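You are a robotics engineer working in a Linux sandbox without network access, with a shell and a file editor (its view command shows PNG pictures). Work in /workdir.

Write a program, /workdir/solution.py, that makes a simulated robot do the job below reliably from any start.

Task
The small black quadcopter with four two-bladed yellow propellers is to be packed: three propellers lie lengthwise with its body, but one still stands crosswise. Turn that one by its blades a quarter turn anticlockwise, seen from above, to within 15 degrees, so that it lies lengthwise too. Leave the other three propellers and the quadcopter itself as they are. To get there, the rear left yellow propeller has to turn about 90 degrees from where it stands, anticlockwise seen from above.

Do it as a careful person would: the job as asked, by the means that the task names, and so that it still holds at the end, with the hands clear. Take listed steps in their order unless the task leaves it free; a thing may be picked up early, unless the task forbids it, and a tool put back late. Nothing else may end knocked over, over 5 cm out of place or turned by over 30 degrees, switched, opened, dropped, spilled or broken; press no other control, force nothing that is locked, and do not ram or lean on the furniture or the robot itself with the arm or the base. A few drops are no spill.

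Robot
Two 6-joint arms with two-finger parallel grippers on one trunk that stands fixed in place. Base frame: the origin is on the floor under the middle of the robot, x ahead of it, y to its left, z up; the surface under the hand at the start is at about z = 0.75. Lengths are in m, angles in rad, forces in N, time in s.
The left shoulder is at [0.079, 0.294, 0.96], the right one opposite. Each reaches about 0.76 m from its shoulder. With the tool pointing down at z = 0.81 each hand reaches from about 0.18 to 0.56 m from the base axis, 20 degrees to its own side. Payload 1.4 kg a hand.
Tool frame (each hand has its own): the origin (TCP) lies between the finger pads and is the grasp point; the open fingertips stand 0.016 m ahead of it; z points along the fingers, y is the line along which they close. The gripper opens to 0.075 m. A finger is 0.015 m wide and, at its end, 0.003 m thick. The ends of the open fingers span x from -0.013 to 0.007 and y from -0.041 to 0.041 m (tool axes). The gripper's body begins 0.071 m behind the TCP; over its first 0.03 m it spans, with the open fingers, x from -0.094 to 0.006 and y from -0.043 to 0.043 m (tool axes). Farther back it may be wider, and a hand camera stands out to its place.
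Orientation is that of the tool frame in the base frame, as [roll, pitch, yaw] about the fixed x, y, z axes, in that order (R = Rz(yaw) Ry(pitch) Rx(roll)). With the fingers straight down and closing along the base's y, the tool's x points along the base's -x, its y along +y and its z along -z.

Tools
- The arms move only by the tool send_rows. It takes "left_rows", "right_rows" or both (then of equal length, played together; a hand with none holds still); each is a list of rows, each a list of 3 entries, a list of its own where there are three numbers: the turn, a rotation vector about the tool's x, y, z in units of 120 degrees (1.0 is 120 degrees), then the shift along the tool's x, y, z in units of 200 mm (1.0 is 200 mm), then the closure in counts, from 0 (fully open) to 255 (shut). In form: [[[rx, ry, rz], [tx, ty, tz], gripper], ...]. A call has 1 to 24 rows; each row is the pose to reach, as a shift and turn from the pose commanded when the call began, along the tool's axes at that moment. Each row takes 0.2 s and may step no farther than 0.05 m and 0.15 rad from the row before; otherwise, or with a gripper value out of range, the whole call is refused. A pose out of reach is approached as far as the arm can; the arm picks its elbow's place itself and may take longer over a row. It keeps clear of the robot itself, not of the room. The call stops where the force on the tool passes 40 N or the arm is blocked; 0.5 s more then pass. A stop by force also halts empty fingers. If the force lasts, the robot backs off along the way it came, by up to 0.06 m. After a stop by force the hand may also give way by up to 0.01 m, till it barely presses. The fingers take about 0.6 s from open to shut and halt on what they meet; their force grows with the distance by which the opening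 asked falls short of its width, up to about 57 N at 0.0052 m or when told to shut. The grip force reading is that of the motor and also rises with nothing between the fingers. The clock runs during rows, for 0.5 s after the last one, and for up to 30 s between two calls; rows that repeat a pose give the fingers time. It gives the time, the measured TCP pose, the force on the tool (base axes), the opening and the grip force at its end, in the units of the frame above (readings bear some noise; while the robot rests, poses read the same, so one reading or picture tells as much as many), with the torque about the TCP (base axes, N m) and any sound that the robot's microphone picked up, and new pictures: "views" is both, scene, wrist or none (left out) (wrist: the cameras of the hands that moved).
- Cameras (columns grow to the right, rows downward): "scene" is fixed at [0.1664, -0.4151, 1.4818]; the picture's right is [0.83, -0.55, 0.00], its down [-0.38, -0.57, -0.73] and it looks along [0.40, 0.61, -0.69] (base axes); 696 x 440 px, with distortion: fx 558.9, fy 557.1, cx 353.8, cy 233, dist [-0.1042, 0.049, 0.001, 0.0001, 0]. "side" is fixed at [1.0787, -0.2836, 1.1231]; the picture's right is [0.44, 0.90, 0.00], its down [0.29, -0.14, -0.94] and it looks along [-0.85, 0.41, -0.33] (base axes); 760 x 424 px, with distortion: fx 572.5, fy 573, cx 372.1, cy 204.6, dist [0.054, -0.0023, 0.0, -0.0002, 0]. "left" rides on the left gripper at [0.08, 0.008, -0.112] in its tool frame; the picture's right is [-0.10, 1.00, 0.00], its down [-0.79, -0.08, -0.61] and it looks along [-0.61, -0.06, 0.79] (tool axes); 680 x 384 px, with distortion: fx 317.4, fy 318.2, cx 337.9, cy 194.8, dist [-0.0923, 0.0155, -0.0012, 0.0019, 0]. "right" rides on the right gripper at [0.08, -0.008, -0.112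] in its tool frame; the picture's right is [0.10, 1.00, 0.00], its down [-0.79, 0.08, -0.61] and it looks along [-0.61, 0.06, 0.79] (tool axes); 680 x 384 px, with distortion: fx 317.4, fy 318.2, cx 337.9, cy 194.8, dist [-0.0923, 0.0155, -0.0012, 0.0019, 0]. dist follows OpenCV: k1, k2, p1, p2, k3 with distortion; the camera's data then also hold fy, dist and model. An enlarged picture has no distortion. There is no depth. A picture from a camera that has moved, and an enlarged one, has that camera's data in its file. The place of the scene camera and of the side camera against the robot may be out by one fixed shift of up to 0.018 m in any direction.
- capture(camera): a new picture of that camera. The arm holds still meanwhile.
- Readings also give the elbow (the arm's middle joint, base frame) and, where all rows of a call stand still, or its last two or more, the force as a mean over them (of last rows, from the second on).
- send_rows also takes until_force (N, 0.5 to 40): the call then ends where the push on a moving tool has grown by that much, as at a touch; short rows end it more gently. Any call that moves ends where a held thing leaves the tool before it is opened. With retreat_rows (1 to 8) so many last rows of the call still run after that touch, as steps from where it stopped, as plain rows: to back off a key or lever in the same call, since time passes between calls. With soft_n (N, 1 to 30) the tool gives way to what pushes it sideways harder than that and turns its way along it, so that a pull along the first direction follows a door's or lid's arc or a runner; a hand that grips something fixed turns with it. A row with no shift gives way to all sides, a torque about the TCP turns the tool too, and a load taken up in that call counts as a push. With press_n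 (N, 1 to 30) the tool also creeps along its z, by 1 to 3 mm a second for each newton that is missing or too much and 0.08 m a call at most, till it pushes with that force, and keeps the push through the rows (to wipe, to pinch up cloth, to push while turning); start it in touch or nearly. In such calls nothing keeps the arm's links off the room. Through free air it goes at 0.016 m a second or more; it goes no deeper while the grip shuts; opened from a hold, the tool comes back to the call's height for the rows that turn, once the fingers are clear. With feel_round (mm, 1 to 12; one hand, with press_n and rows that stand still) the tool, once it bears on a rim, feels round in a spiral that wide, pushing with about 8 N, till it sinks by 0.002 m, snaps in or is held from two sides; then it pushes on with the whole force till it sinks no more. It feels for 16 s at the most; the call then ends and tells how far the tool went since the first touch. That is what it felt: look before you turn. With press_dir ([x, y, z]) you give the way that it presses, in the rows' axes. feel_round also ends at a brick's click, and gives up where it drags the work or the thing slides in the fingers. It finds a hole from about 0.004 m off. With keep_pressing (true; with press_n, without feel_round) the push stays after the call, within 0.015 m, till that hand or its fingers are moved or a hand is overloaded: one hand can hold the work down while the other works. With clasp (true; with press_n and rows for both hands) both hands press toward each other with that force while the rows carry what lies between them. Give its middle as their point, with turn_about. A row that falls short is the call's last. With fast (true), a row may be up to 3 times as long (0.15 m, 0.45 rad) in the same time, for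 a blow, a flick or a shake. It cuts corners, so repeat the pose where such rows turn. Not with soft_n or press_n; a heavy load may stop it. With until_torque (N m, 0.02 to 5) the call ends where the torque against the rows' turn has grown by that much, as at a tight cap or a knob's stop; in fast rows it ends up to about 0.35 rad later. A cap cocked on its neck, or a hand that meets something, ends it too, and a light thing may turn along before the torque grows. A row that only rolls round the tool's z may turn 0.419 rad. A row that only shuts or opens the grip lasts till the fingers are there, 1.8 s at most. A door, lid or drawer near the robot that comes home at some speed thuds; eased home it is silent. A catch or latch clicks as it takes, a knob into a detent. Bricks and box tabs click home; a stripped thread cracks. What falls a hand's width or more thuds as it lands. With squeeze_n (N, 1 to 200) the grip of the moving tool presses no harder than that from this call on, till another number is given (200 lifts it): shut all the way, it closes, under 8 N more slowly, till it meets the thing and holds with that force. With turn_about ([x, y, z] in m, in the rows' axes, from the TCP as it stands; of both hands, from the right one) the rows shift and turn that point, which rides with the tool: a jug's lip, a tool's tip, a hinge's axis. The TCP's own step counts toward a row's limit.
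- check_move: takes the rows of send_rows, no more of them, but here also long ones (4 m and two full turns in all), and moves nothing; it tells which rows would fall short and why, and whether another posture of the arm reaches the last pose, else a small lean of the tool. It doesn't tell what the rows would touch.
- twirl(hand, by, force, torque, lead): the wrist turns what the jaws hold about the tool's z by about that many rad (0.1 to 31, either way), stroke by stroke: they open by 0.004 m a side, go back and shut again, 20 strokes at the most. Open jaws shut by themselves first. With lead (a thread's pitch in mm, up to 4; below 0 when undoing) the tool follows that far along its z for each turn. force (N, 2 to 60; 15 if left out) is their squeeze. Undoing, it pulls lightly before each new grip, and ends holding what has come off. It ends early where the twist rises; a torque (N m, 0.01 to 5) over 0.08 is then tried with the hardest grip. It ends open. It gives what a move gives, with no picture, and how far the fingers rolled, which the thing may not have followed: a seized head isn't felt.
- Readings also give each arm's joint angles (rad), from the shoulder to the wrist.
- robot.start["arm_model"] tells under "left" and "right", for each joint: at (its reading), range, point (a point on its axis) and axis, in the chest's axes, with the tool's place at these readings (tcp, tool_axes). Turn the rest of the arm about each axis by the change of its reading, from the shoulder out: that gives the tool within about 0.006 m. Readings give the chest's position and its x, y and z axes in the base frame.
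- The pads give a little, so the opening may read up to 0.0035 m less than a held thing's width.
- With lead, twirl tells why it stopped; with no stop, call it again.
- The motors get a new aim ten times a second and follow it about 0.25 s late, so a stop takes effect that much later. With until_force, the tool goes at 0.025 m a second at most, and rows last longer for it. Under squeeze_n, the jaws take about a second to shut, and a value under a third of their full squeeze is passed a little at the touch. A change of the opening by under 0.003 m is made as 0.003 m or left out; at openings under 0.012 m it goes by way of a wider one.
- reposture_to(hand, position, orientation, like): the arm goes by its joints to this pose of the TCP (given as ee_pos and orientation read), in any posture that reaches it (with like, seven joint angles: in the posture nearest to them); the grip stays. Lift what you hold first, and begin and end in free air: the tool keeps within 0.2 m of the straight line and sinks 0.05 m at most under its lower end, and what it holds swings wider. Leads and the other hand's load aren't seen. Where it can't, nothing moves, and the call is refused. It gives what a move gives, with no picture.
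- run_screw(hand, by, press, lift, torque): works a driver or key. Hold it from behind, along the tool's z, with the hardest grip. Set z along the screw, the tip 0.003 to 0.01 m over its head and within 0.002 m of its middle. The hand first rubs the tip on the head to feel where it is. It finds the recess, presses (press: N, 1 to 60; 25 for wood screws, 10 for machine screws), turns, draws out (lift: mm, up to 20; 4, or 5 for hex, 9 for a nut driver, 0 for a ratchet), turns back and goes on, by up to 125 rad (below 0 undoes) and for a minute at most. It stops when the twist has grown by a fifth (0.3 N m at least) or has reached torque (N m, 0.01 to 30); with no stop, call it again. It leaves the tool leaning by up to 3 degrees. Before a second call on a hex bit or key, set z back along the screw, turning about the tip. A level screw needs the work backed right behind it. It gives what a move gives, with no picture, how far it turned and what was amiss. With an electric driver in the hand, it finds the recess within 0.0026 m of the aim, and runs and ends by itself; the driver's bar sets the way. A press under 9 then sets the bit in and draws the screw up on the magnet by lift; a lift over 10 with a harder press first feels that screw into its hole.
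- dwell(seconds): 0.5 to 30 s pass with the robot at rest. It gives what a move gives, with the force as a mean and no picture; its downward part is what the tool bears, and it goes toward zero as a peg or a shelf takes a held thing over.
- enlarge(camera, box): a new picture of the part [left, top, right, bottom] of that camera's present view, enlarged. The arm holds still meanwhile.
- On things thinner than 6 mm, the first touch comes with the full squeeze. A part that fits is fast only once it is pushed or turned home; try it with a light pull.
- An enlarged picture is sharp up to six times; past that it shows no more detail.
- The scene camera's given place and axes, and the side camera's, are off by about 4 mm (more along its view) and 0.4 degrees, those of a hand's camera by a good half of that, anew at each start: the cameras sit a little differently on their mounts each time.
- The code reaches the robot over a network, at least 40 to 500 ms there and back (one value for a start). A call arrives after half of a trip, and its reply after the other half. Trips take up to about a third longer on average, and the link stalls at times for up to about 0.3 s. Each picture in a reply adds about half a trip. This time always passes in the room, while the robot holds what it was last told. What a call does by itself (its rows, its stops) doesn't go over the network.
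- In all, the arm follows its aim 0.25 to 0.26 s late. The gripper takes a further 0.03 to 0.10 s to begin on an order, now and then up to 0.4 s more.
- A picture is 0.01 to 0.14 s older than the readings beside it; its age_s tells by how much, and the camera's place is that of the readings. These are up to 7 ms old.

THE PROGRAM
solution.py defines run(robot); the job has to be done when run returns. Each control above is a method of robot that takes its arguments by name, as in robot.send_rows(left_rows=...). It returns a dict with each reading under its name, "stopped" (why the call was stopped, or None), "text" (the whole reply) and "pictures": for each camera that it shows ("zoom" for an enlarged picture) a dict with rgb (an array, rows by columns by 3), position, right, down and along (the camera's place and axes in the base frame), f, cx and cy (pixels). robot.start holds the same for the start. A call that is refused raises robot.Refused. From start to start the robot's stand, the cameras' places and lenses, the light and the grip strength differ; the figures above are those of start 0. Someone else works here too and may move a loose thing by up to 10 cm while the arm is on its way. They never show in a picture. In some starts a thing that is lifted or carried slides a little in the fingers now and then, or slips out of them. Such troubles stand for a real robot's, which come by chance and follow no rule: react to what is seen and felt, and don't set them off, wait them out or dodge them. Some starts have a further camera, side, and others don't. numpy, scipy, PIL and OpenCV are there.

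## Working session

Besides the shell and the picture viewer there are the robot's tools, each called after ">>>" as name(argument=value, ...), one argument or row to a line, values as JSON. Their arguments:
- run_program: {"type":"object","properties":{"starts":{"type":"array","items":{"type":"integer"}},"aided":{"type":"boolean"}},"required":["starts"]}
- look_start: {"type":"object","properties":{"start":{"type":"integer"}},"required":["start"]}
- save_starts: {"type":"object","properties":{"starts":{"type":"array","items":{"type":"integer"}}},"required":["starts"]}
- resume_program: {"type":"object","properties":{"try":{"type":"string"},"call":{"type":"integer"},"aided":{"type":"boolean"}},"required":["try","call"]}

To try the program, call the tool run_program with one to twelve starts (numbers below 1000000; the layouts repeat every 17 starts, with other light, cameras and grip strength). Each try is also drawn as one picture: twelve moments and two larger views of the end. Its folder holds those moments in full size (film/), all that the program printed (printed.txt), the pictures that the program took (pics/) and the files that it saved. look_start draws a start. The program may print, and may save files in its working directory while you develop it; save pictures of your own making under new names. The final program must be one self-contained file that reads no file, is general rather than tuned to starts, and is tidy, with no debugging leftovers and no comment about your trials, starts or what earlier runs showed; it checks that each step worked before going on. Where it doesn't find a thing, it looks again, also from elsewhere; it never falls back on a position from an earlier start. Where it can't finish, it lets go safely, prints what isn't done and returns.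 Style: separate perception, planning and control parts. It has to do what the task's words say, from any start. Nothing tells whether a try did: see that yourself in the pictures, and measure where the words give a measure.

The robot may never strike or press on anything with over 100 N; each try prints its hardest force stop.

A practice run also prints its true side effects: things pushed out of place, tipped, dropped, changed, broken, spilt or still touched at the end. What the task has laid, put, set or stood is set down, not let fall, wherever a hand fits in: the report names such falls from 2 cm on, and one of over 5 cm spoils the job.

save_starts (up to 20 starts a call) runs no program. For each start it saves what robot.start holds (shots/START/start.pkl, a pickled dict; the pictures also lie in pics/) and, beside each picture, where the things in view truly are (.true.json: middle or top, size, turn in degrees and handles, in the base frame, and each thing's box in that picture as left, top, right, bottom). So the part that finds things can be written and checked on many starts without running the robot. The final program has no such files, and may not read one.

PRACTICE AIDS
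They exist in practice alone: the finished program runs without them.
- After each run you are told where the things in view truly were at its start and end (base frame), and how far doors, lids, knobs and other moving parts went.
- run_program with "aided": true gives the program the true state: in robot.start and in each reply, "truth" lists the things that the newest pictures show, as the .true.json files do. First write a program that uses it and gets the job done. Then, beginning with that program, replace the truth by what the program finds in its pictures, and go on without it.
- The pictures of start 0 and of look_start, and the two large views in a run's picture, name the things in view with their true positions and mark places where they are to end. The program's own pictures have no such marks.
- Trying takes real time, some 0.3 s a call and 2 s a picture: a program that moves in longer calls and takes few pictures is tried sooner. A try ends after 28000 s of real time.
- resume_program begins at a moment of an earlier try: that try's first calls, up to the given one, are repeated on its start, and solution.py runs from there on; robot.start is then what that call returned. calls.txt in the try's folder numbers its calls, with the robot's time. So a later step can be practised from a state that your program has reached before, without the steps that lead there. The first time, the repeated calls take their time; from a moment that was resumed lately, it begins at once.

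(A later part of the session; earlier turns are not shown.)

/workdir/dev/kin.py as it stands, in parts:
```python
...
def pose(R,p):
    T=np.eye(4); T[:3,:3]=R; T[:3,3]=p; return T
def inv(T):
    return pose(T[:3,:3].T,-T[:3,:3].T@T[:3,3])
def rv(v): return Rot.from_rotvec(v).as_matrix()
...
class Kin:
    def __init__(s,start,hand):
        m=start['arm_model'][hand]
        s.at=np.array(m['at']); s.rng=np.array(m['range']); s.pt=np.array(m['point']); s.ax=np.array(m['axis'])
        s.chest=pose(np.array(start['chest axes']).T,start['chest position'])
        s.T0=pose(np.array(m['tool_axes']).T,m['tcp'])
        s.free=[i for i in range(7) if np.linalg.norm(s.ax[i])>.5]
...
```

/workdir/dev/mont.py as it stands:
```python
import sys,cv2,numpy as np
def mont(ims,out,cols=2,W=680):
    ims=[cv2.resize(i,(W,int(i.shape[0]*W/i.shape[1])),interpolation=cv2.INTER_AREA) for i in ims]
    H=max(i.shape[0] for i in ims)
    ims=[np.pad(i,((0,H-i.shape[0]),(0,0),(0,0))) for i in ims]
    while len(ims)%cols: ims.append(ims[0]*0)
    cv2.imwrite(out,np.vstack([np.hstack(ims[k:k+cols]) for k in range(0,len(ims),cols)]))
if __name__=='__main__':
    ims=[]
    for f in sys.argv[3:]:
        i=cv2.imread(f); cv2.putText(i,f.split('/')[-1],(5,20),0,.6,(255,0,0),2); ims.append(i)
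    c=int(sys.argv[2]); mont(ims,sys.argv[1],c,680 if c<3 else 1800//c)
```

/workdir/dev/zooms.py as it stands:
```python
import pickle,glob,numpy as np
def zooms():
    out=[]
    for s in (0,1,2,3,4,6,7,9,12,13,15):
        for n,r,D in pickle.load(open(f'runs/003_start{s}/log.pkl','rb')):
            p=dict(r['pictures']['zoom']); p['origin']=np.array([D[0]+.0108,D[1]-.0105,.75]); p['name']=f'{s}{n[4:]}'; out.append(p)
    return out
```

View /tmp/m0.png

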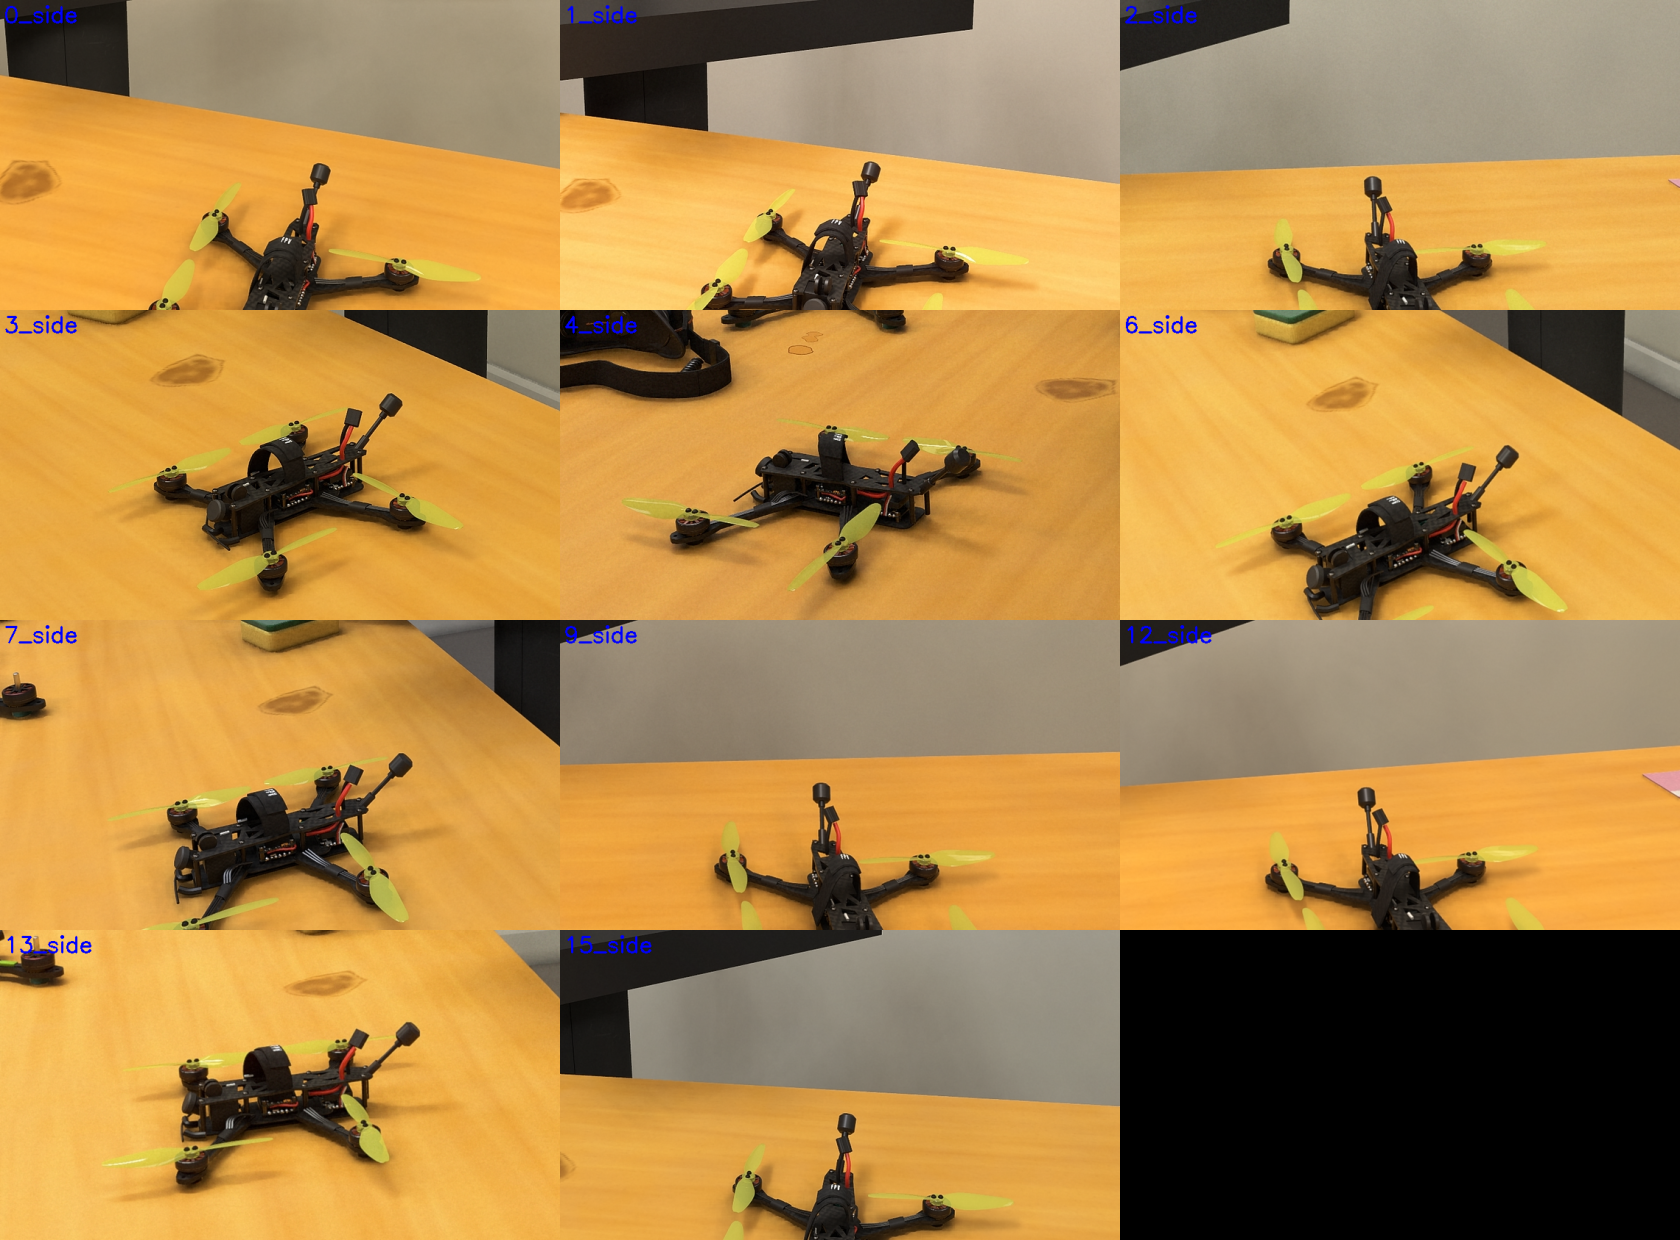

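View /tmp/m1.png

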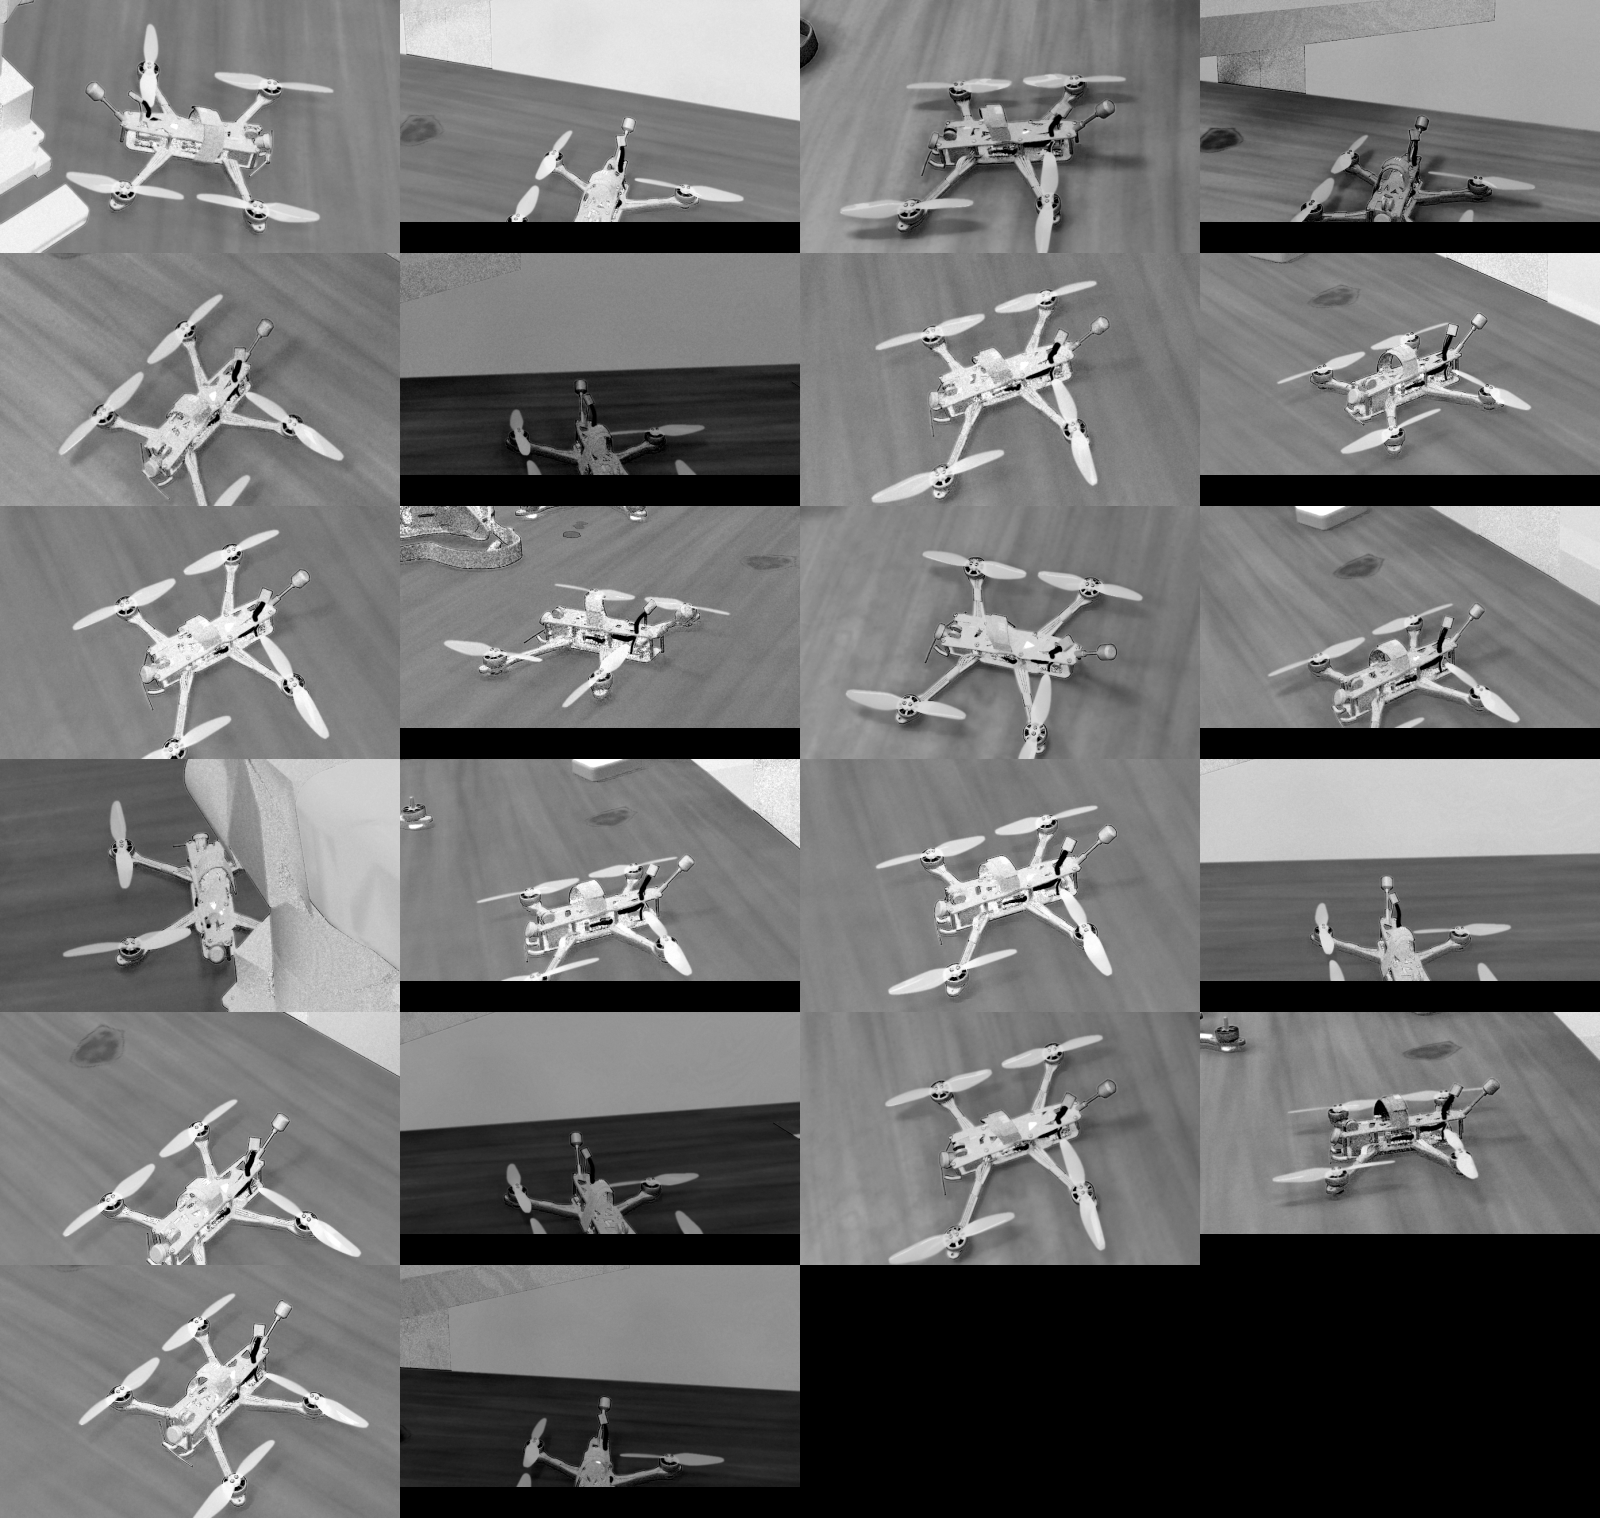

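```bash
cd /workdir; cat > dev/fit0.py <<'E'
from kin import *
class View:
    """picture + pinhole model; C = camera pose in base"""
    def __init__(s,p):
        rgb=p['rgb']; s.f=p['f']; s.c=np.array([p['cx'],p['cy']])
        if p.get('dist') is not None:
            K=np.array([[p['f'],0,p['cx']],[0,p.get('fy',p['f']),p['cy']],[0,0,1]]); K2=K.copy(); K2[1,1]=p['f']
            rgb=cv2.undistort(rgb,K,np.array(p['dist']),None,K2)
        s.rgb=rgb; s.h,s.w=rgb.shape[:2]
        U,_,V=np.linalg.svd(np.array([p['right'],p['down'],p['along']]).T); s.C=pose(U@V,p['position'])
        c=cv2.GaussianBlur(rgb.astype(np.float32),(0,0),.7)+8
        s.dark=-(c[...,0]+c[...,1])/2/150
        s.green=np.log(c[...,1]/c[...,0])/.25
    def px(s,P): return P[...,:2]/P[...,2:]*s.f+s.c
def app(T,P): return P@T[:3,:3].T+T[:3,3]
def ring(c,r,n=16,axis=(0,0,1)):
    a=np.array(axis,float); a/=np.linalg.norm(a); u=np.cross(a,[0,1,0]); u/=np.linalg.norm(u); v=np.cross(a,u)
    t=np.arange(n)*2*np.pi/n
    return np.array(c)+r*(np.cos(t)[:,None]*u+np.sin(t)[:,None]*v)
def rod(a,b,r,n=16):
    ax=np.subtract(b,a); return np.vstack([ring(a,r,n,ax),ring(b,r,n,ax)])
def outline(view,T,parts,kinds,use,spacing=4):
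    """returns list of (part, i, j, t), normals"""
    pix=[view.px(app(T,P)) for P in parts]
    hulls=[cv2.convexHull(p.astype(np.float32),returnPoints=False,clockwise=False)[:,0] for p in pix]
    lab=np.zeros((view.h,view.w),np.int64)
    for k,(p,h) in enumerate(zip(pix,hulls)):
        m=np.zeros((view.h,view.w),np.uint8); cv2.fillConvexPoly(m,np.round(p[h]*16).astype(np.int32),1,shift=4); lab|=m.astype(np.int64)<<k
    bl=sum(1<<k for k in range(len(parts)) if kinds[k]=='b')
    out=[]
    for k,(p,h) in enumerate(zip(pix,hulls)):
        if not use[k]: continue
        i=h; j=np.roll(h,-1); e=p[j]-p[i]; L=np.linalg.norm(e,axis=1)+1e-9; cum=np.r_[0,np.cumsum(L)]
        s=np.arange(spacing/2,cum[-1],spacing); idx=np.searchsorted(cum,s)-1; t=(s-cum[idx])/L[idx]
        q=p[i[idx]]+e[idx]*t[:,None]; n=np.c_[e[idx,1],-e[idx,0]]/L[idx,None]
        ok=np.ones(len(s),bool)
        for d in (-2,2,4):
            w=np.round(q+n*d).astype(int); ins=(w[:,0]>=3)&(w[:,0]<view.w-3)&(w[:,1]>=3)&(w[:,1]<view.h-3); ok&=ins
            l=lab[np.clip(w[:,1],0,view.h-1),np.clip(w[:,0],0,view.w-1)]&~(1<<k)
            if d>0 or kinds[k]=='b': ok&=l==0
            else: ok&=(l&bl)==0
        for a in np.nonzero(ok)[0]: out.append((k,i[idx[a]],j[idx[a]],t[a],*n[a],*q[a]))
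    return np.array(out)
def search(view,S,kinds,reach):
    n=S[:,4:6]; q=S[:,6:8]; isb=np.array([kinds[int(k)]=='b' for k in S[:,0]])
    d=np.arange(-reach-2,reach+2.1,.5); g=(q[:,None]+n[:,None]*d[None,:,None]).astype(np.float32)
    pr=np.where(isb[:,None],cv2.remap(view.green,g[...,0],g[...,1],cv2.INTER_LINEAR,borderMode=cv2.BORDER_REPLICATE),cv2.remap(view.dark,g[...,0],g[...,1],cv2.INTER_LINEAR,borderMode=cv2.BORDER_REPLICATE))
    st=pr[:,:-4]-pr[:,4:]; dd=d[2:-2]
    sc=st*np.exp(-.5*(dd/reach)**2); b=np.clip(sc.argmax(1),1,len(dd)-2); r=np.arange(len(b))
    y0,y1,y2=st[r,b-1],st[r,b],st[r,b+1]; sub=np.clip(.5*(y0-y2)/np.minimum(y0-2*y1+y2,-1e-6),-1,1)
    off=dd[b]+.5*sub
    return q+n*off[:,None],np.clip((y1-.1)/.25,0,1)
def draw(view,T,parts,kinds,scale=1):
    im=cv2.resize(view.rgb[:,:,::-1].copy(),None,fx=scale,fy=scale,interpolation=cv2.INTER_CUBIC)
    for P,k in zip(parts,kinds):
        p=(view.px(app(T,P))+.5)*scale-.5
        cv2.polylines(im,[np.round(cv2.convexHull(p.astype(np.float32))*16).astype(np.int32)],True,(255,0,0) if k=='b' else (255,255,0),1,cv2.LINE_AA,shift=4)
    return im
E
cat > dev/ba.py <<'E'
from fit0 import *
from zooms import *
from mont import mont
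import sys
RAD=np.array([.010,.016,.024,.033,.042,.047,.0495])
def bladepts(b):
    # b: 7 x (y+,z+,y-,z-) + tip
    e=b[:28].reshape(7,4)
    return np.vstack([np.c_[RAD,e[:,0],e[:,1]],np.c_[RAD,e[:,2],e[:,3]],[[b[28],b[29],b[30]]]])
w=np.array([4,5.5,6.3,5.8,4.5,3.2,2])*1e-3
M0=dict(hubs=np.array([[-.0483,.0684],[-.0596,-.0702],[.0472,-.0681],[.0606,.0698]]).ravel(),ang=np.radians([90,0,0,0.]),
 blade=np.r_[np.c_[w,.021+0*w,-w,.021+0*w].ravel(),.0508,0,.021],motor=np.array([.009,.009,.017]),ant=np.array([-.082,.003,.046,-.090,.003,.054,.006]))
HAND=[1,-1,1,-1]
def build(M):
    parts=[];kinds=[]
    H=M['hubs'].reshape(4,2)
    for k in range(4):
        B=bladepts(M['blade'])*[1,HAND[k],1]
        for a in (0,np.pi): parts.append(B@rv([0,0,M['ang'][k]+a]).T+[*H[k],0]); kinds.append('b')
    for k in range(4):
        r,z0,z1=M['motor']; parts.append(rod([*H[k],z0],[*H[k],z1],r)); kinds.append('d')
    parts.append(rod(M['ant'][:3],M['ant'][3:6],M['ant'][6])); kinds.append('d')
    use=[1]*len(parts)
    for k in range(4): parts.append(rod([*H[k]*1.18,.005],[0,0,.005],.007)); kinds.append('d'); use.append(0)
    parts.append(np.array([[x,y,z] for x in(-.068,.065) for y in(-.017,.017) for z in(.003,.032)])); kinds.append('d'); use.append(0)
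    return parts,kinds,use
if __name__=='__main__':
    Z=zooms(); V=[View(p) for p in Z]
    parts,kinds,use=build(M0)
    Ts=[]
    for v,p in zip(V,Z):
        best=None
        D=pose(rv([0,0,-np.pi/4]),p['origin'])
        pts=np.array([parts[k][[2,3,9,10]].mean(0) for k in range(8)]+[parts[k][[4,5,11,12]].mean(0) for k in range(8)]); dk=np.array([parts[k].mean(0) for k in range(8,13)])
        T=inv(v.C)@D; a=v.px(app(T,pts)); b=v.px(app(T,dk))
        G=cv2.GaussianBlur(np.clip(v.green-np.median(v.green[-60:]),0,1)*(v.dark<-.7),(0,0),2); Dk=cv2.GaussianBlur((v.dark>-.6).astype(np.float32),(0,0),4)
        def samp(I,q):
            q=np.round(q).astype(int); ok=(q[:,0]>=0)&(q[:,0]<v.w)&(q[:,1]>=0)&(q[:,1]<v.h); return (I[q[ok,1],q[ok,0]].sum()+.5*(~ok).sum())
        sc=[(samp(G,a+[dx,dy])+samp(Dk,b+[dx,dy]),dx,dy) for dx in range(-60,61,3) for dy in range(-60,61,3)]
        s,dx,dy=max(sc); T=T.copy(); T[:2,3]+=np.array([dx,dy])*T[2,3]/v.f; Ts.append(T); print(p['name'],round(s,1),dx,dy)
    pickle.dump(Ts,open('/tmp/Ts0.pkl','wb'))
    mont([draw(v,T,parts,kinds) for v,T in zip(V,Ts)][:12],'/tmp/m0.png',3,560)
E
python3 dev/ba.py
```

```text
0_scene 14.3 0 21
0_side 14.5 6 27
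1_scene 11.8 -9 36
1_side 11.2 -3 12
2_scene 12.2 -12 6
2_side 14.3 -3 27
3_scene 15.0 -12 9
3_side 15.9 6 33
4_scene 15.2 3 27
4_side 15.4 0 27
6_scene 11.7 -3 27
6_side 13.3 -6 24
7_scene 10.4 9 9
7_side 14.4 -9 21
9_scene 16.5 3 18
9_side 15.7 3 27
12_scene 15.4 6 33
12_side 15.3 0 18
13_scene 11.6 3 12
13_side 11.3 -12 18
15_scene 16.7 27 18
15_side 14.6 -6 36
```

View /tmp/m0.png

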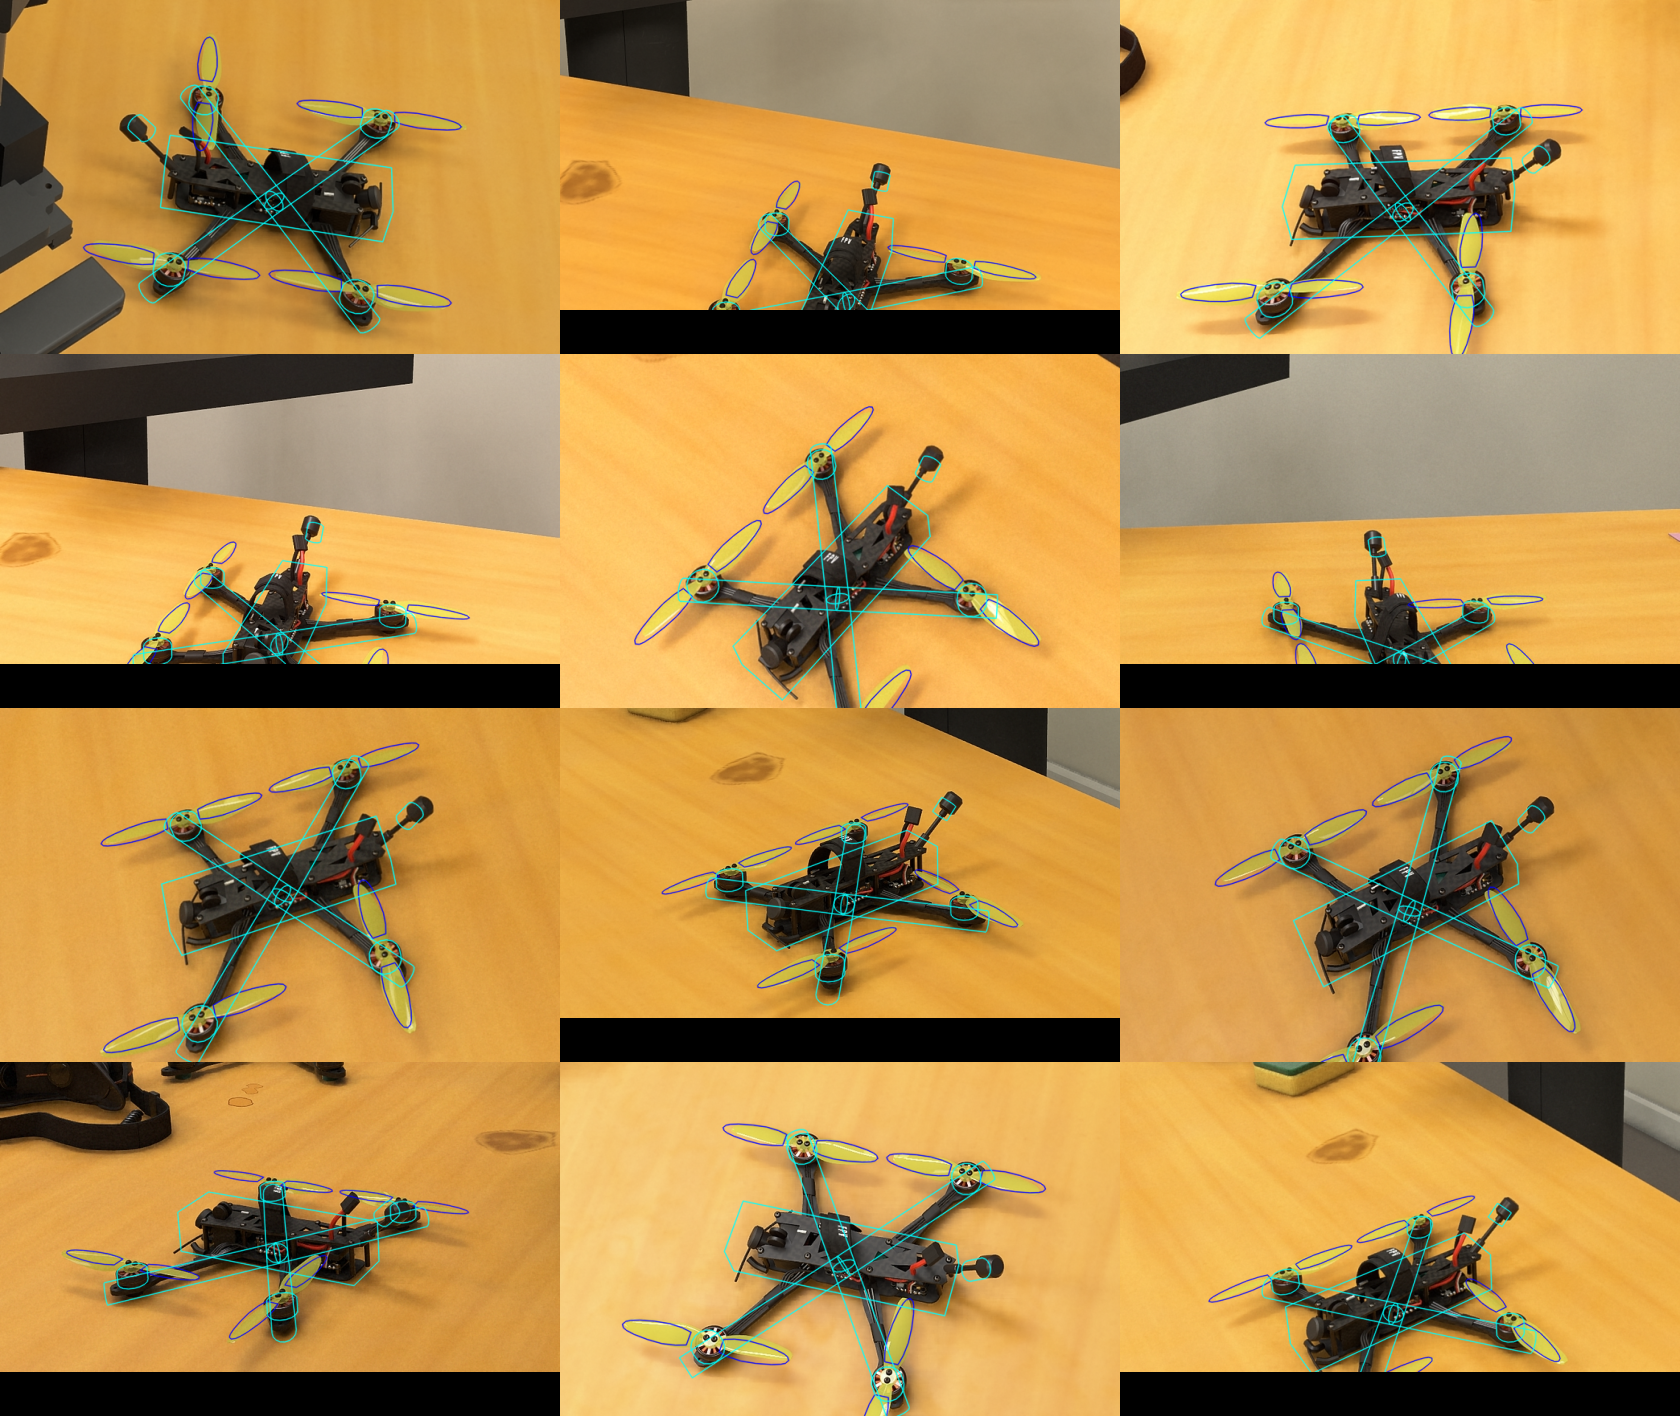

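```bash
cd /workdir; cat > dev/ba2.py <<'E'
from fit0 import *
from zooms import *
from mont import mont
from ba import RAD,bladepts,M0 as Mb
M0=dict(Mb); M0=dict(hubs=Mb['hubs'],ang=Mb['ang'],blade=Mb['blade'],motor=np.array([.0088,.009,.016]),ant=np.array([-.085,.001,.049,-.092,.001,.056,.006]),
  stem=np.array([-.062,.001,.028,.0015]),roots=np.array([-.022,.014,-.022,-.014,.014,-.014,.016,.014]),arm=np.array([.0045,.003,.008]),
  pad=np.array([.009,.003,.007]),toe=np.array([-.010,.008,-.010,-.008,.008,-.010,.008,.010,.004]),
  body=np.array([-.062,.052,-.013,.015,.002,.027]),strap=np.array([-.004,.011,.001,.016,.027,.043]),plug=np.array([-.052,.006,.040,-.056,.003,.048,.004]))
HAND=[1,-1,1,-1]
def slab(a,b,w,z0,z1):
    d=np.subtract(b,a); n=np.array([-d[1],d[0]])/np.hypot(*d)*w
    return np.array([[*(p+s*n),z] for p in (a,b) for s in(-1,1) for z in (z0,z1)])
def build(M):
    parts=[];kinds=[]
    H=M['hubs'].reshape(4,2)
    for k in range(4):
        B=bladepts(M['blade'])*[1,HAND[k],1]
        for a in (0,np.pi): parts.append(B@rv([0,0,M['ang'][k]+a]).T+[*H[k],0]); kinds.append('b')
    for k in range(4):
        r,z0,z1=M['motor']; parts.append(rod([*H[k],z0],[*H[k],z1],r))
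        parts.append(slab(M['roots'][2*k:2*k+2],H[k],*M['arm']))
        r,z0,z1=M['pad']; t=H[k]+M['toe'][2*k:2*k+2]
        parts.append(np.vstack([rod([*H[k],z0],[*H[k],z1],r),rod([*t,z0],[*t,z1],M['toe'][8],8)]))
    parts.append(rod(M['ant'][:3],M['ant'][3:6],M['ant'][6]))
    parts.append(rod(M['stem'][:3],M['ant'][:3],M['stem'][3],8))
    parts.append(rod(M['plug'][:3],M['plug'][3:6],M['plug'][6],8))
    b=M['body']; parts.append(np.array([[x,y,z] for x in b[:2] for y in b[2:4] for z in b[4:]]))
    s=M['strap']; t=np.linspace(0,np.pi,9); parts.append(np.array([[x,s[2]+s[3]*np.cos(a),s[4]+(s[5]-s[4])*np.sin(a)] for x in s[:2] for a in t]))
    kinds+=['d']*(len(parts)-8)
    return parts,kinds,[1]*len(parts)
keys=list(M0)
def flat(M): return np.concatenate([M[k] for k in keys])
def unflat(x):
    M={};i=0
    for k in keys: M[k]=x[i:i+len(M0[k])]; i+=len(M0[k])
    return M
def pts(allp,offs,S):
    k=S[:,0].astype(int); return allp[offs[k]+S[:,1].astype(int)]*(1-S[:,3:4])+allp[offs[k]+S[:,2].astype(int)]*S[:,3:4]
def optimise(V,Ts,x,iters,free=True):
    x0=flat(M0); sig=flat({k:np.full(len(M0[k]),{'hubs':.00005,'ang':.1}.get(k,.002)) for k in keys}); n=len(x); Tp=[T.copy() for T in Ts]
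    for reach in iters:
        parts,kinds,use=build(unflat(x)); offs=np.r_[0,np.cumsum([len(p) for p in parts])]; A=np.vstack(parts)
        dA=[(np.vstack(build(unflat(x+1e-6*np.eye(n)[i]))[0])-A)/1e-6 for i in range(n)]
        N=n+6*len(V); Hs=np.zeros((N,N)); g=np.zeros(N); tot=0;cnt=0
        for vi,(v,T) in enumerate(zip(V,Ts)):
            S=outline(v,T,parts,kinds,use,3); tgt,w=search(v,S,kinds,reach); P=pts(A,offs,S); Q=app(T,P); nrm=S[:,4:6]
            r=((v.px(Q)-tgt)*nrm).sum(1); sg=max(.7,reach/4); w=w/(1+(r/sg)**2)
            G=np.c_[nrm*v.f/Q[:,2:],-(nrm*Q[:,:2]).sum(1)*v.f/Q[:,2]**2]@T[:3,:3]
            J=np.c_[np.array([(pts(d,offs,S)*G).sum(1) for d in dA]).T,np.cross(P,G),G]
            idx=np.r_[np.arange(n),n+6*vi+np.arange(6)]
            Hs[np.ix_(idx,idx)]+=(J*w[:,None]).T@J; g[idx]+=(J*w[:,None]).T@r; tot+=w.sum(); cnt+=len(w)
            i6=n+6*vi+np.arange(3); e=Rot.from_matrix(Tp[vi][:3,:3].T@T[:3,:3]).as_rotvec(); Hs[i6,i6]+=1/.002**2; g[i6]+=e/.002**2
        Hs[np.arange(n),np.arange(n)]+=1/sig**2*(1 if free else 1e8); g[:n]+=(x-x0)/sig**2
        d=-np.linalg.solve(Hs+1e-3*np.diag(np.diag(Hs)),g); x=x+d[:n]
        for vi in range(len(V)): e=d[n+6*vi:n+6*vi+6]; Ts[vi]=Ts[vi]@pose(rv(e[:3]),e[3:])
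        print(reach,round(tot/cnt,3),end='; ')
    print(); return x,Ts
if __name__=='__main__':
    import sys
    Z=zooms(); V=[View(p) for p in Z]; Ts=pickle.load(open('/tmp/Ts0.pkl','rb'))
    x,Ts=optimise(V,Ts,flat(M0),[8,8,8,6,6,6,5,5,4,4,4,3,3,3,3,3,3,3])
    M=unflat(x); np.set_printoptions(precision=2,suppress=True,linewidth=170)
    for k in keys: print(k,np.degrees(M[k]) if k=='ang' else M[k]*1000)
    pickle.dump((M,Ts),open('dev/model.pkl','wb'))
    parts,kinds,use=build(M); print('top',max(p[:,2].max() for p in parts))
    mont([draw(V[i],Ts[i],parts,kinds) for i in (0,2,7,9,10,16,19,20)],'/tmp/m0.png',2,696)
E
time python3 dev/ba2.py
```

```text
8 0.309; 8 0.504; 8 0.58; 6 0.56; 6 0.573; 6 0.579; 5 0.553; 5 0.555; 4 0.518; 4 0.484; 4 0.515; 3 0.47; 3 0.466; 3 0.463; 3 0.471; 3 0.473; 3 0.474; 3 0.475; 
hubs [-48.23  68.54 -59.48 -70.18  47.1  -68.26  60.51  69.8 ]
ang [92.84 -1.83 -0.55  1.36]
blade [ 4.89 22.71 -5.88 18.1   5.82 23.26 -7.56 17.85  5.66 23.04 -7.9  18.28  4.94 22.5  -6.9  19.07  4.3  22.01 -4.83 20.07  3.72 21.96 -2.49 20.92  3.25 21.81 -2.31 19.65
 55.15  0.61 20.41]
motor [10.08 11.59 17.53]
ant [-89.6   -0.02  47.77 -97.73   1.51  55.72   6.59]
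stem [-65.34  -3.09  23.37   1.83]
roots [-19.9   15.09 -24.11 -12.7   23.67 -10.1   22.16  10.03]
arm [3.6  0.57 9.86]
pad [8.69 5.33 8.81]
toe [-4.99  8.31 -4.79 -8.7   2.86 -8.82  4.71  7.53  5.35]
body [-61.17  56.45 -12.5   11.92   1.2   28.55]
strap [-6.49 11.73  1.81 12.2  26.5  45.57]
plug [-47.73   5.29  40.25 -54.71  -2.29  44.89   1.6 ]
top 0.06042639223304945
real	0m11.937s
user	0m20.912s
sys	0m0.123s
```

View /tmp/m0.png

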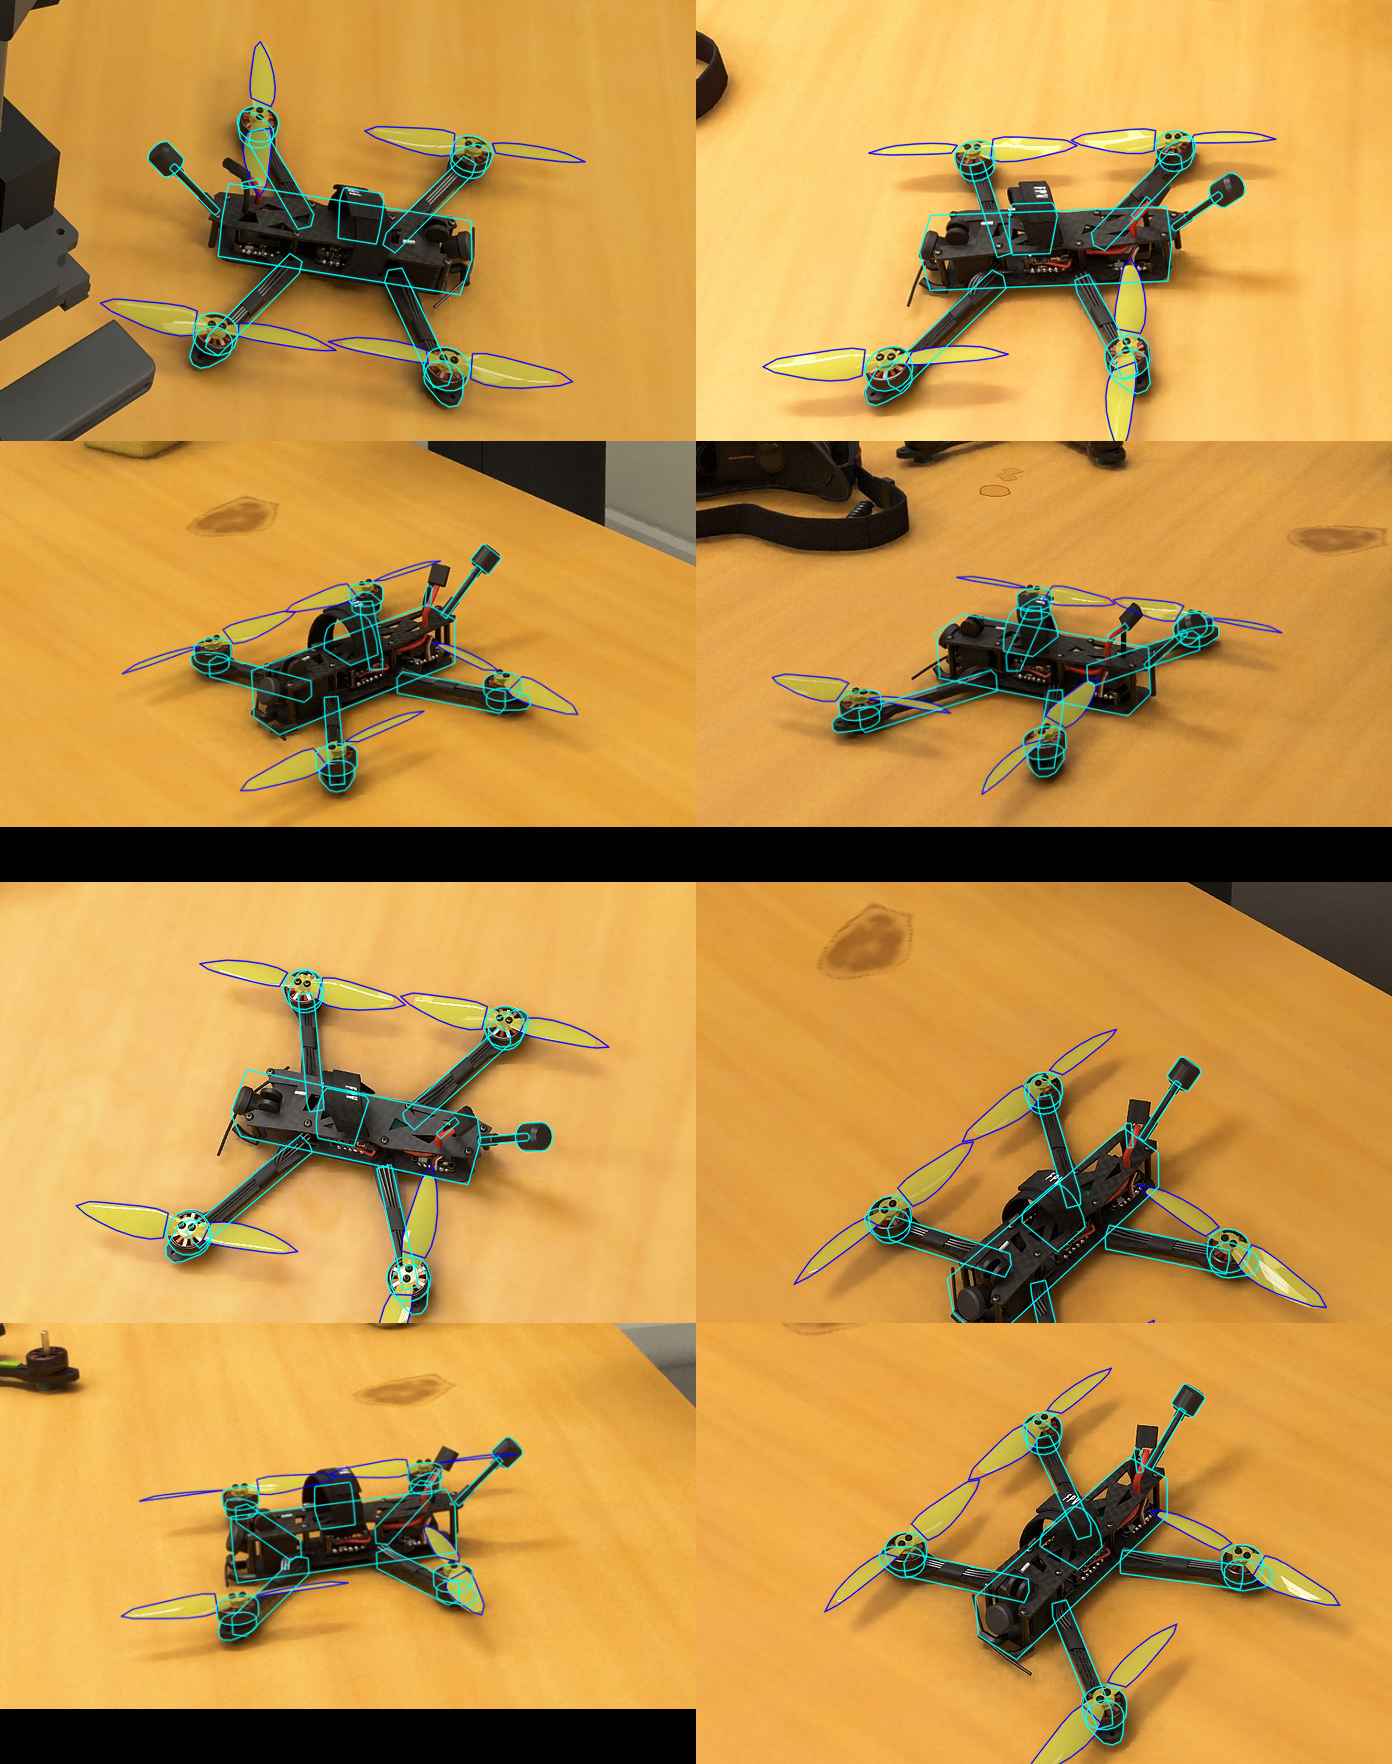

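```bash
cd /workdir; python3 - <<'E'
import re
s=open('dev/ba2.py').read()
s=s.replace("from ba import RAD,bladepts,M0 as Mb","""from ba import M0 as Mb
RAD=np.array([.010,.016,.024,.033,.042,.048])
def bladepts(b):
    e=b[:28].reshape(7,4); R=np.r_[RAD,b[28]]
    return np.vstack([np.c_[R,e[:,0],e[:,1]],np.c_[R,e[:,2],e[:,3]]])
Mb['blade']=np.array([4.89,22.71,-5.88,18.1,5.82,23.26,-7.56,17.85,5.66,23.04,-7.9,18.28,4.94,22.5,-6.9,19.07,4.3,22.01,-4.83,20.07,3.6,21.96,-2.6,20.7,2,21.7,-1,21,51])*1e-3
""")
s=s.replace("strap=np.array([-.004,.011,.001,.016,.027,.043]),plug=np.array([-.052,.006,.040,-.056,.003,.048,.004])","strap=np.array([-.004,.011,.0,.018,.027,.045,0.0]),plug=np.array([-.047,.006,.047,-.051,.004,.055,.0045])")
s=s.replace("[[x,s[2]+s[3]*np.cos(a)","[[x+s[6]*np.cos(a),s[2]+s[3]*np.cos(a)")
s=s.replace("{'hubs':.00005,'ang':.1}.get(k,.002)","{'hubs':.00005,'ang':.1,'blade':.0003}.get(k,.001)")
s=s.replace("x,Ts=optimise(V,Ts,flat(M0),[8,8,8,6,6,6,5,5,4,4,4,3,3,3,3,3,3,3])","x,Ts=optimise(V,Ts,flat(M0),[8,8,8,8,8,6,6,6,5,5,4,4,4,3,3,3,3,3,3,3])")
s=s.replace("(0,2,7,9,10,16,19,20)","(0,2,7,10)")
open('dev/ba2.py','w').write(s)
E
python3 dev/ba2.py
```

```text
8 0.367; 8 0.512; 8 0.581; 8 0.607; 8 0.622; 6 0.586; 6 0.593; 6 0.596; 5 0.568; 5 0.57; 4 0.532; 4 0.535; 4 0.536; 3 0.484; 3 0.486; 3 0.488; 3 0.488; 3 0.488; 3 0.489; 3 0.49; 
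hubs [-48.23  68.54 -59.49 -70.15  47.11 -68.25  60.5   69.79]
ang [92.95 -1.93 -0.47  1.28]
blade [ 4.87 22.73 -5.91 18.14  5.8  23.31 -7.58 17.9   5.61 23.07 -7.94 18.33  4.93 22.58 -6.95 19.11  4.22 22.03 -4.94 20.01  3.45 21.85 -2.71 20.7   2.58 21.71 -1.11 20.44
 50.82]
motor [10.06 11.41 17.6 ]
ant [-89.73  -0.11  47.7  -97.45   1.74  55.9    6.58]
stem [-65.39  -2.48  24.58   1.8 ]
roots [-19.93  15.09 -24.1  -12.71  23.39 -10.17  22.09  10.08]
arm [3.61 0.61 9.85]
pad [8.65 5.28 8.9 ]
toe [-5.21  8.6  -5.11 -8.87  3.15 -8.9   4.83  7.77  5.07]
body [-61.13  56.78 -12.63  11.99   1.31  28.05]
strap [-7.3  11.11 -3.84 15.57 26.15 52.84 -5.52]
plug [-48.89   3.45  44.92 -53.25   2.03  50.72   1.57]
top 0.06041783034850153
```

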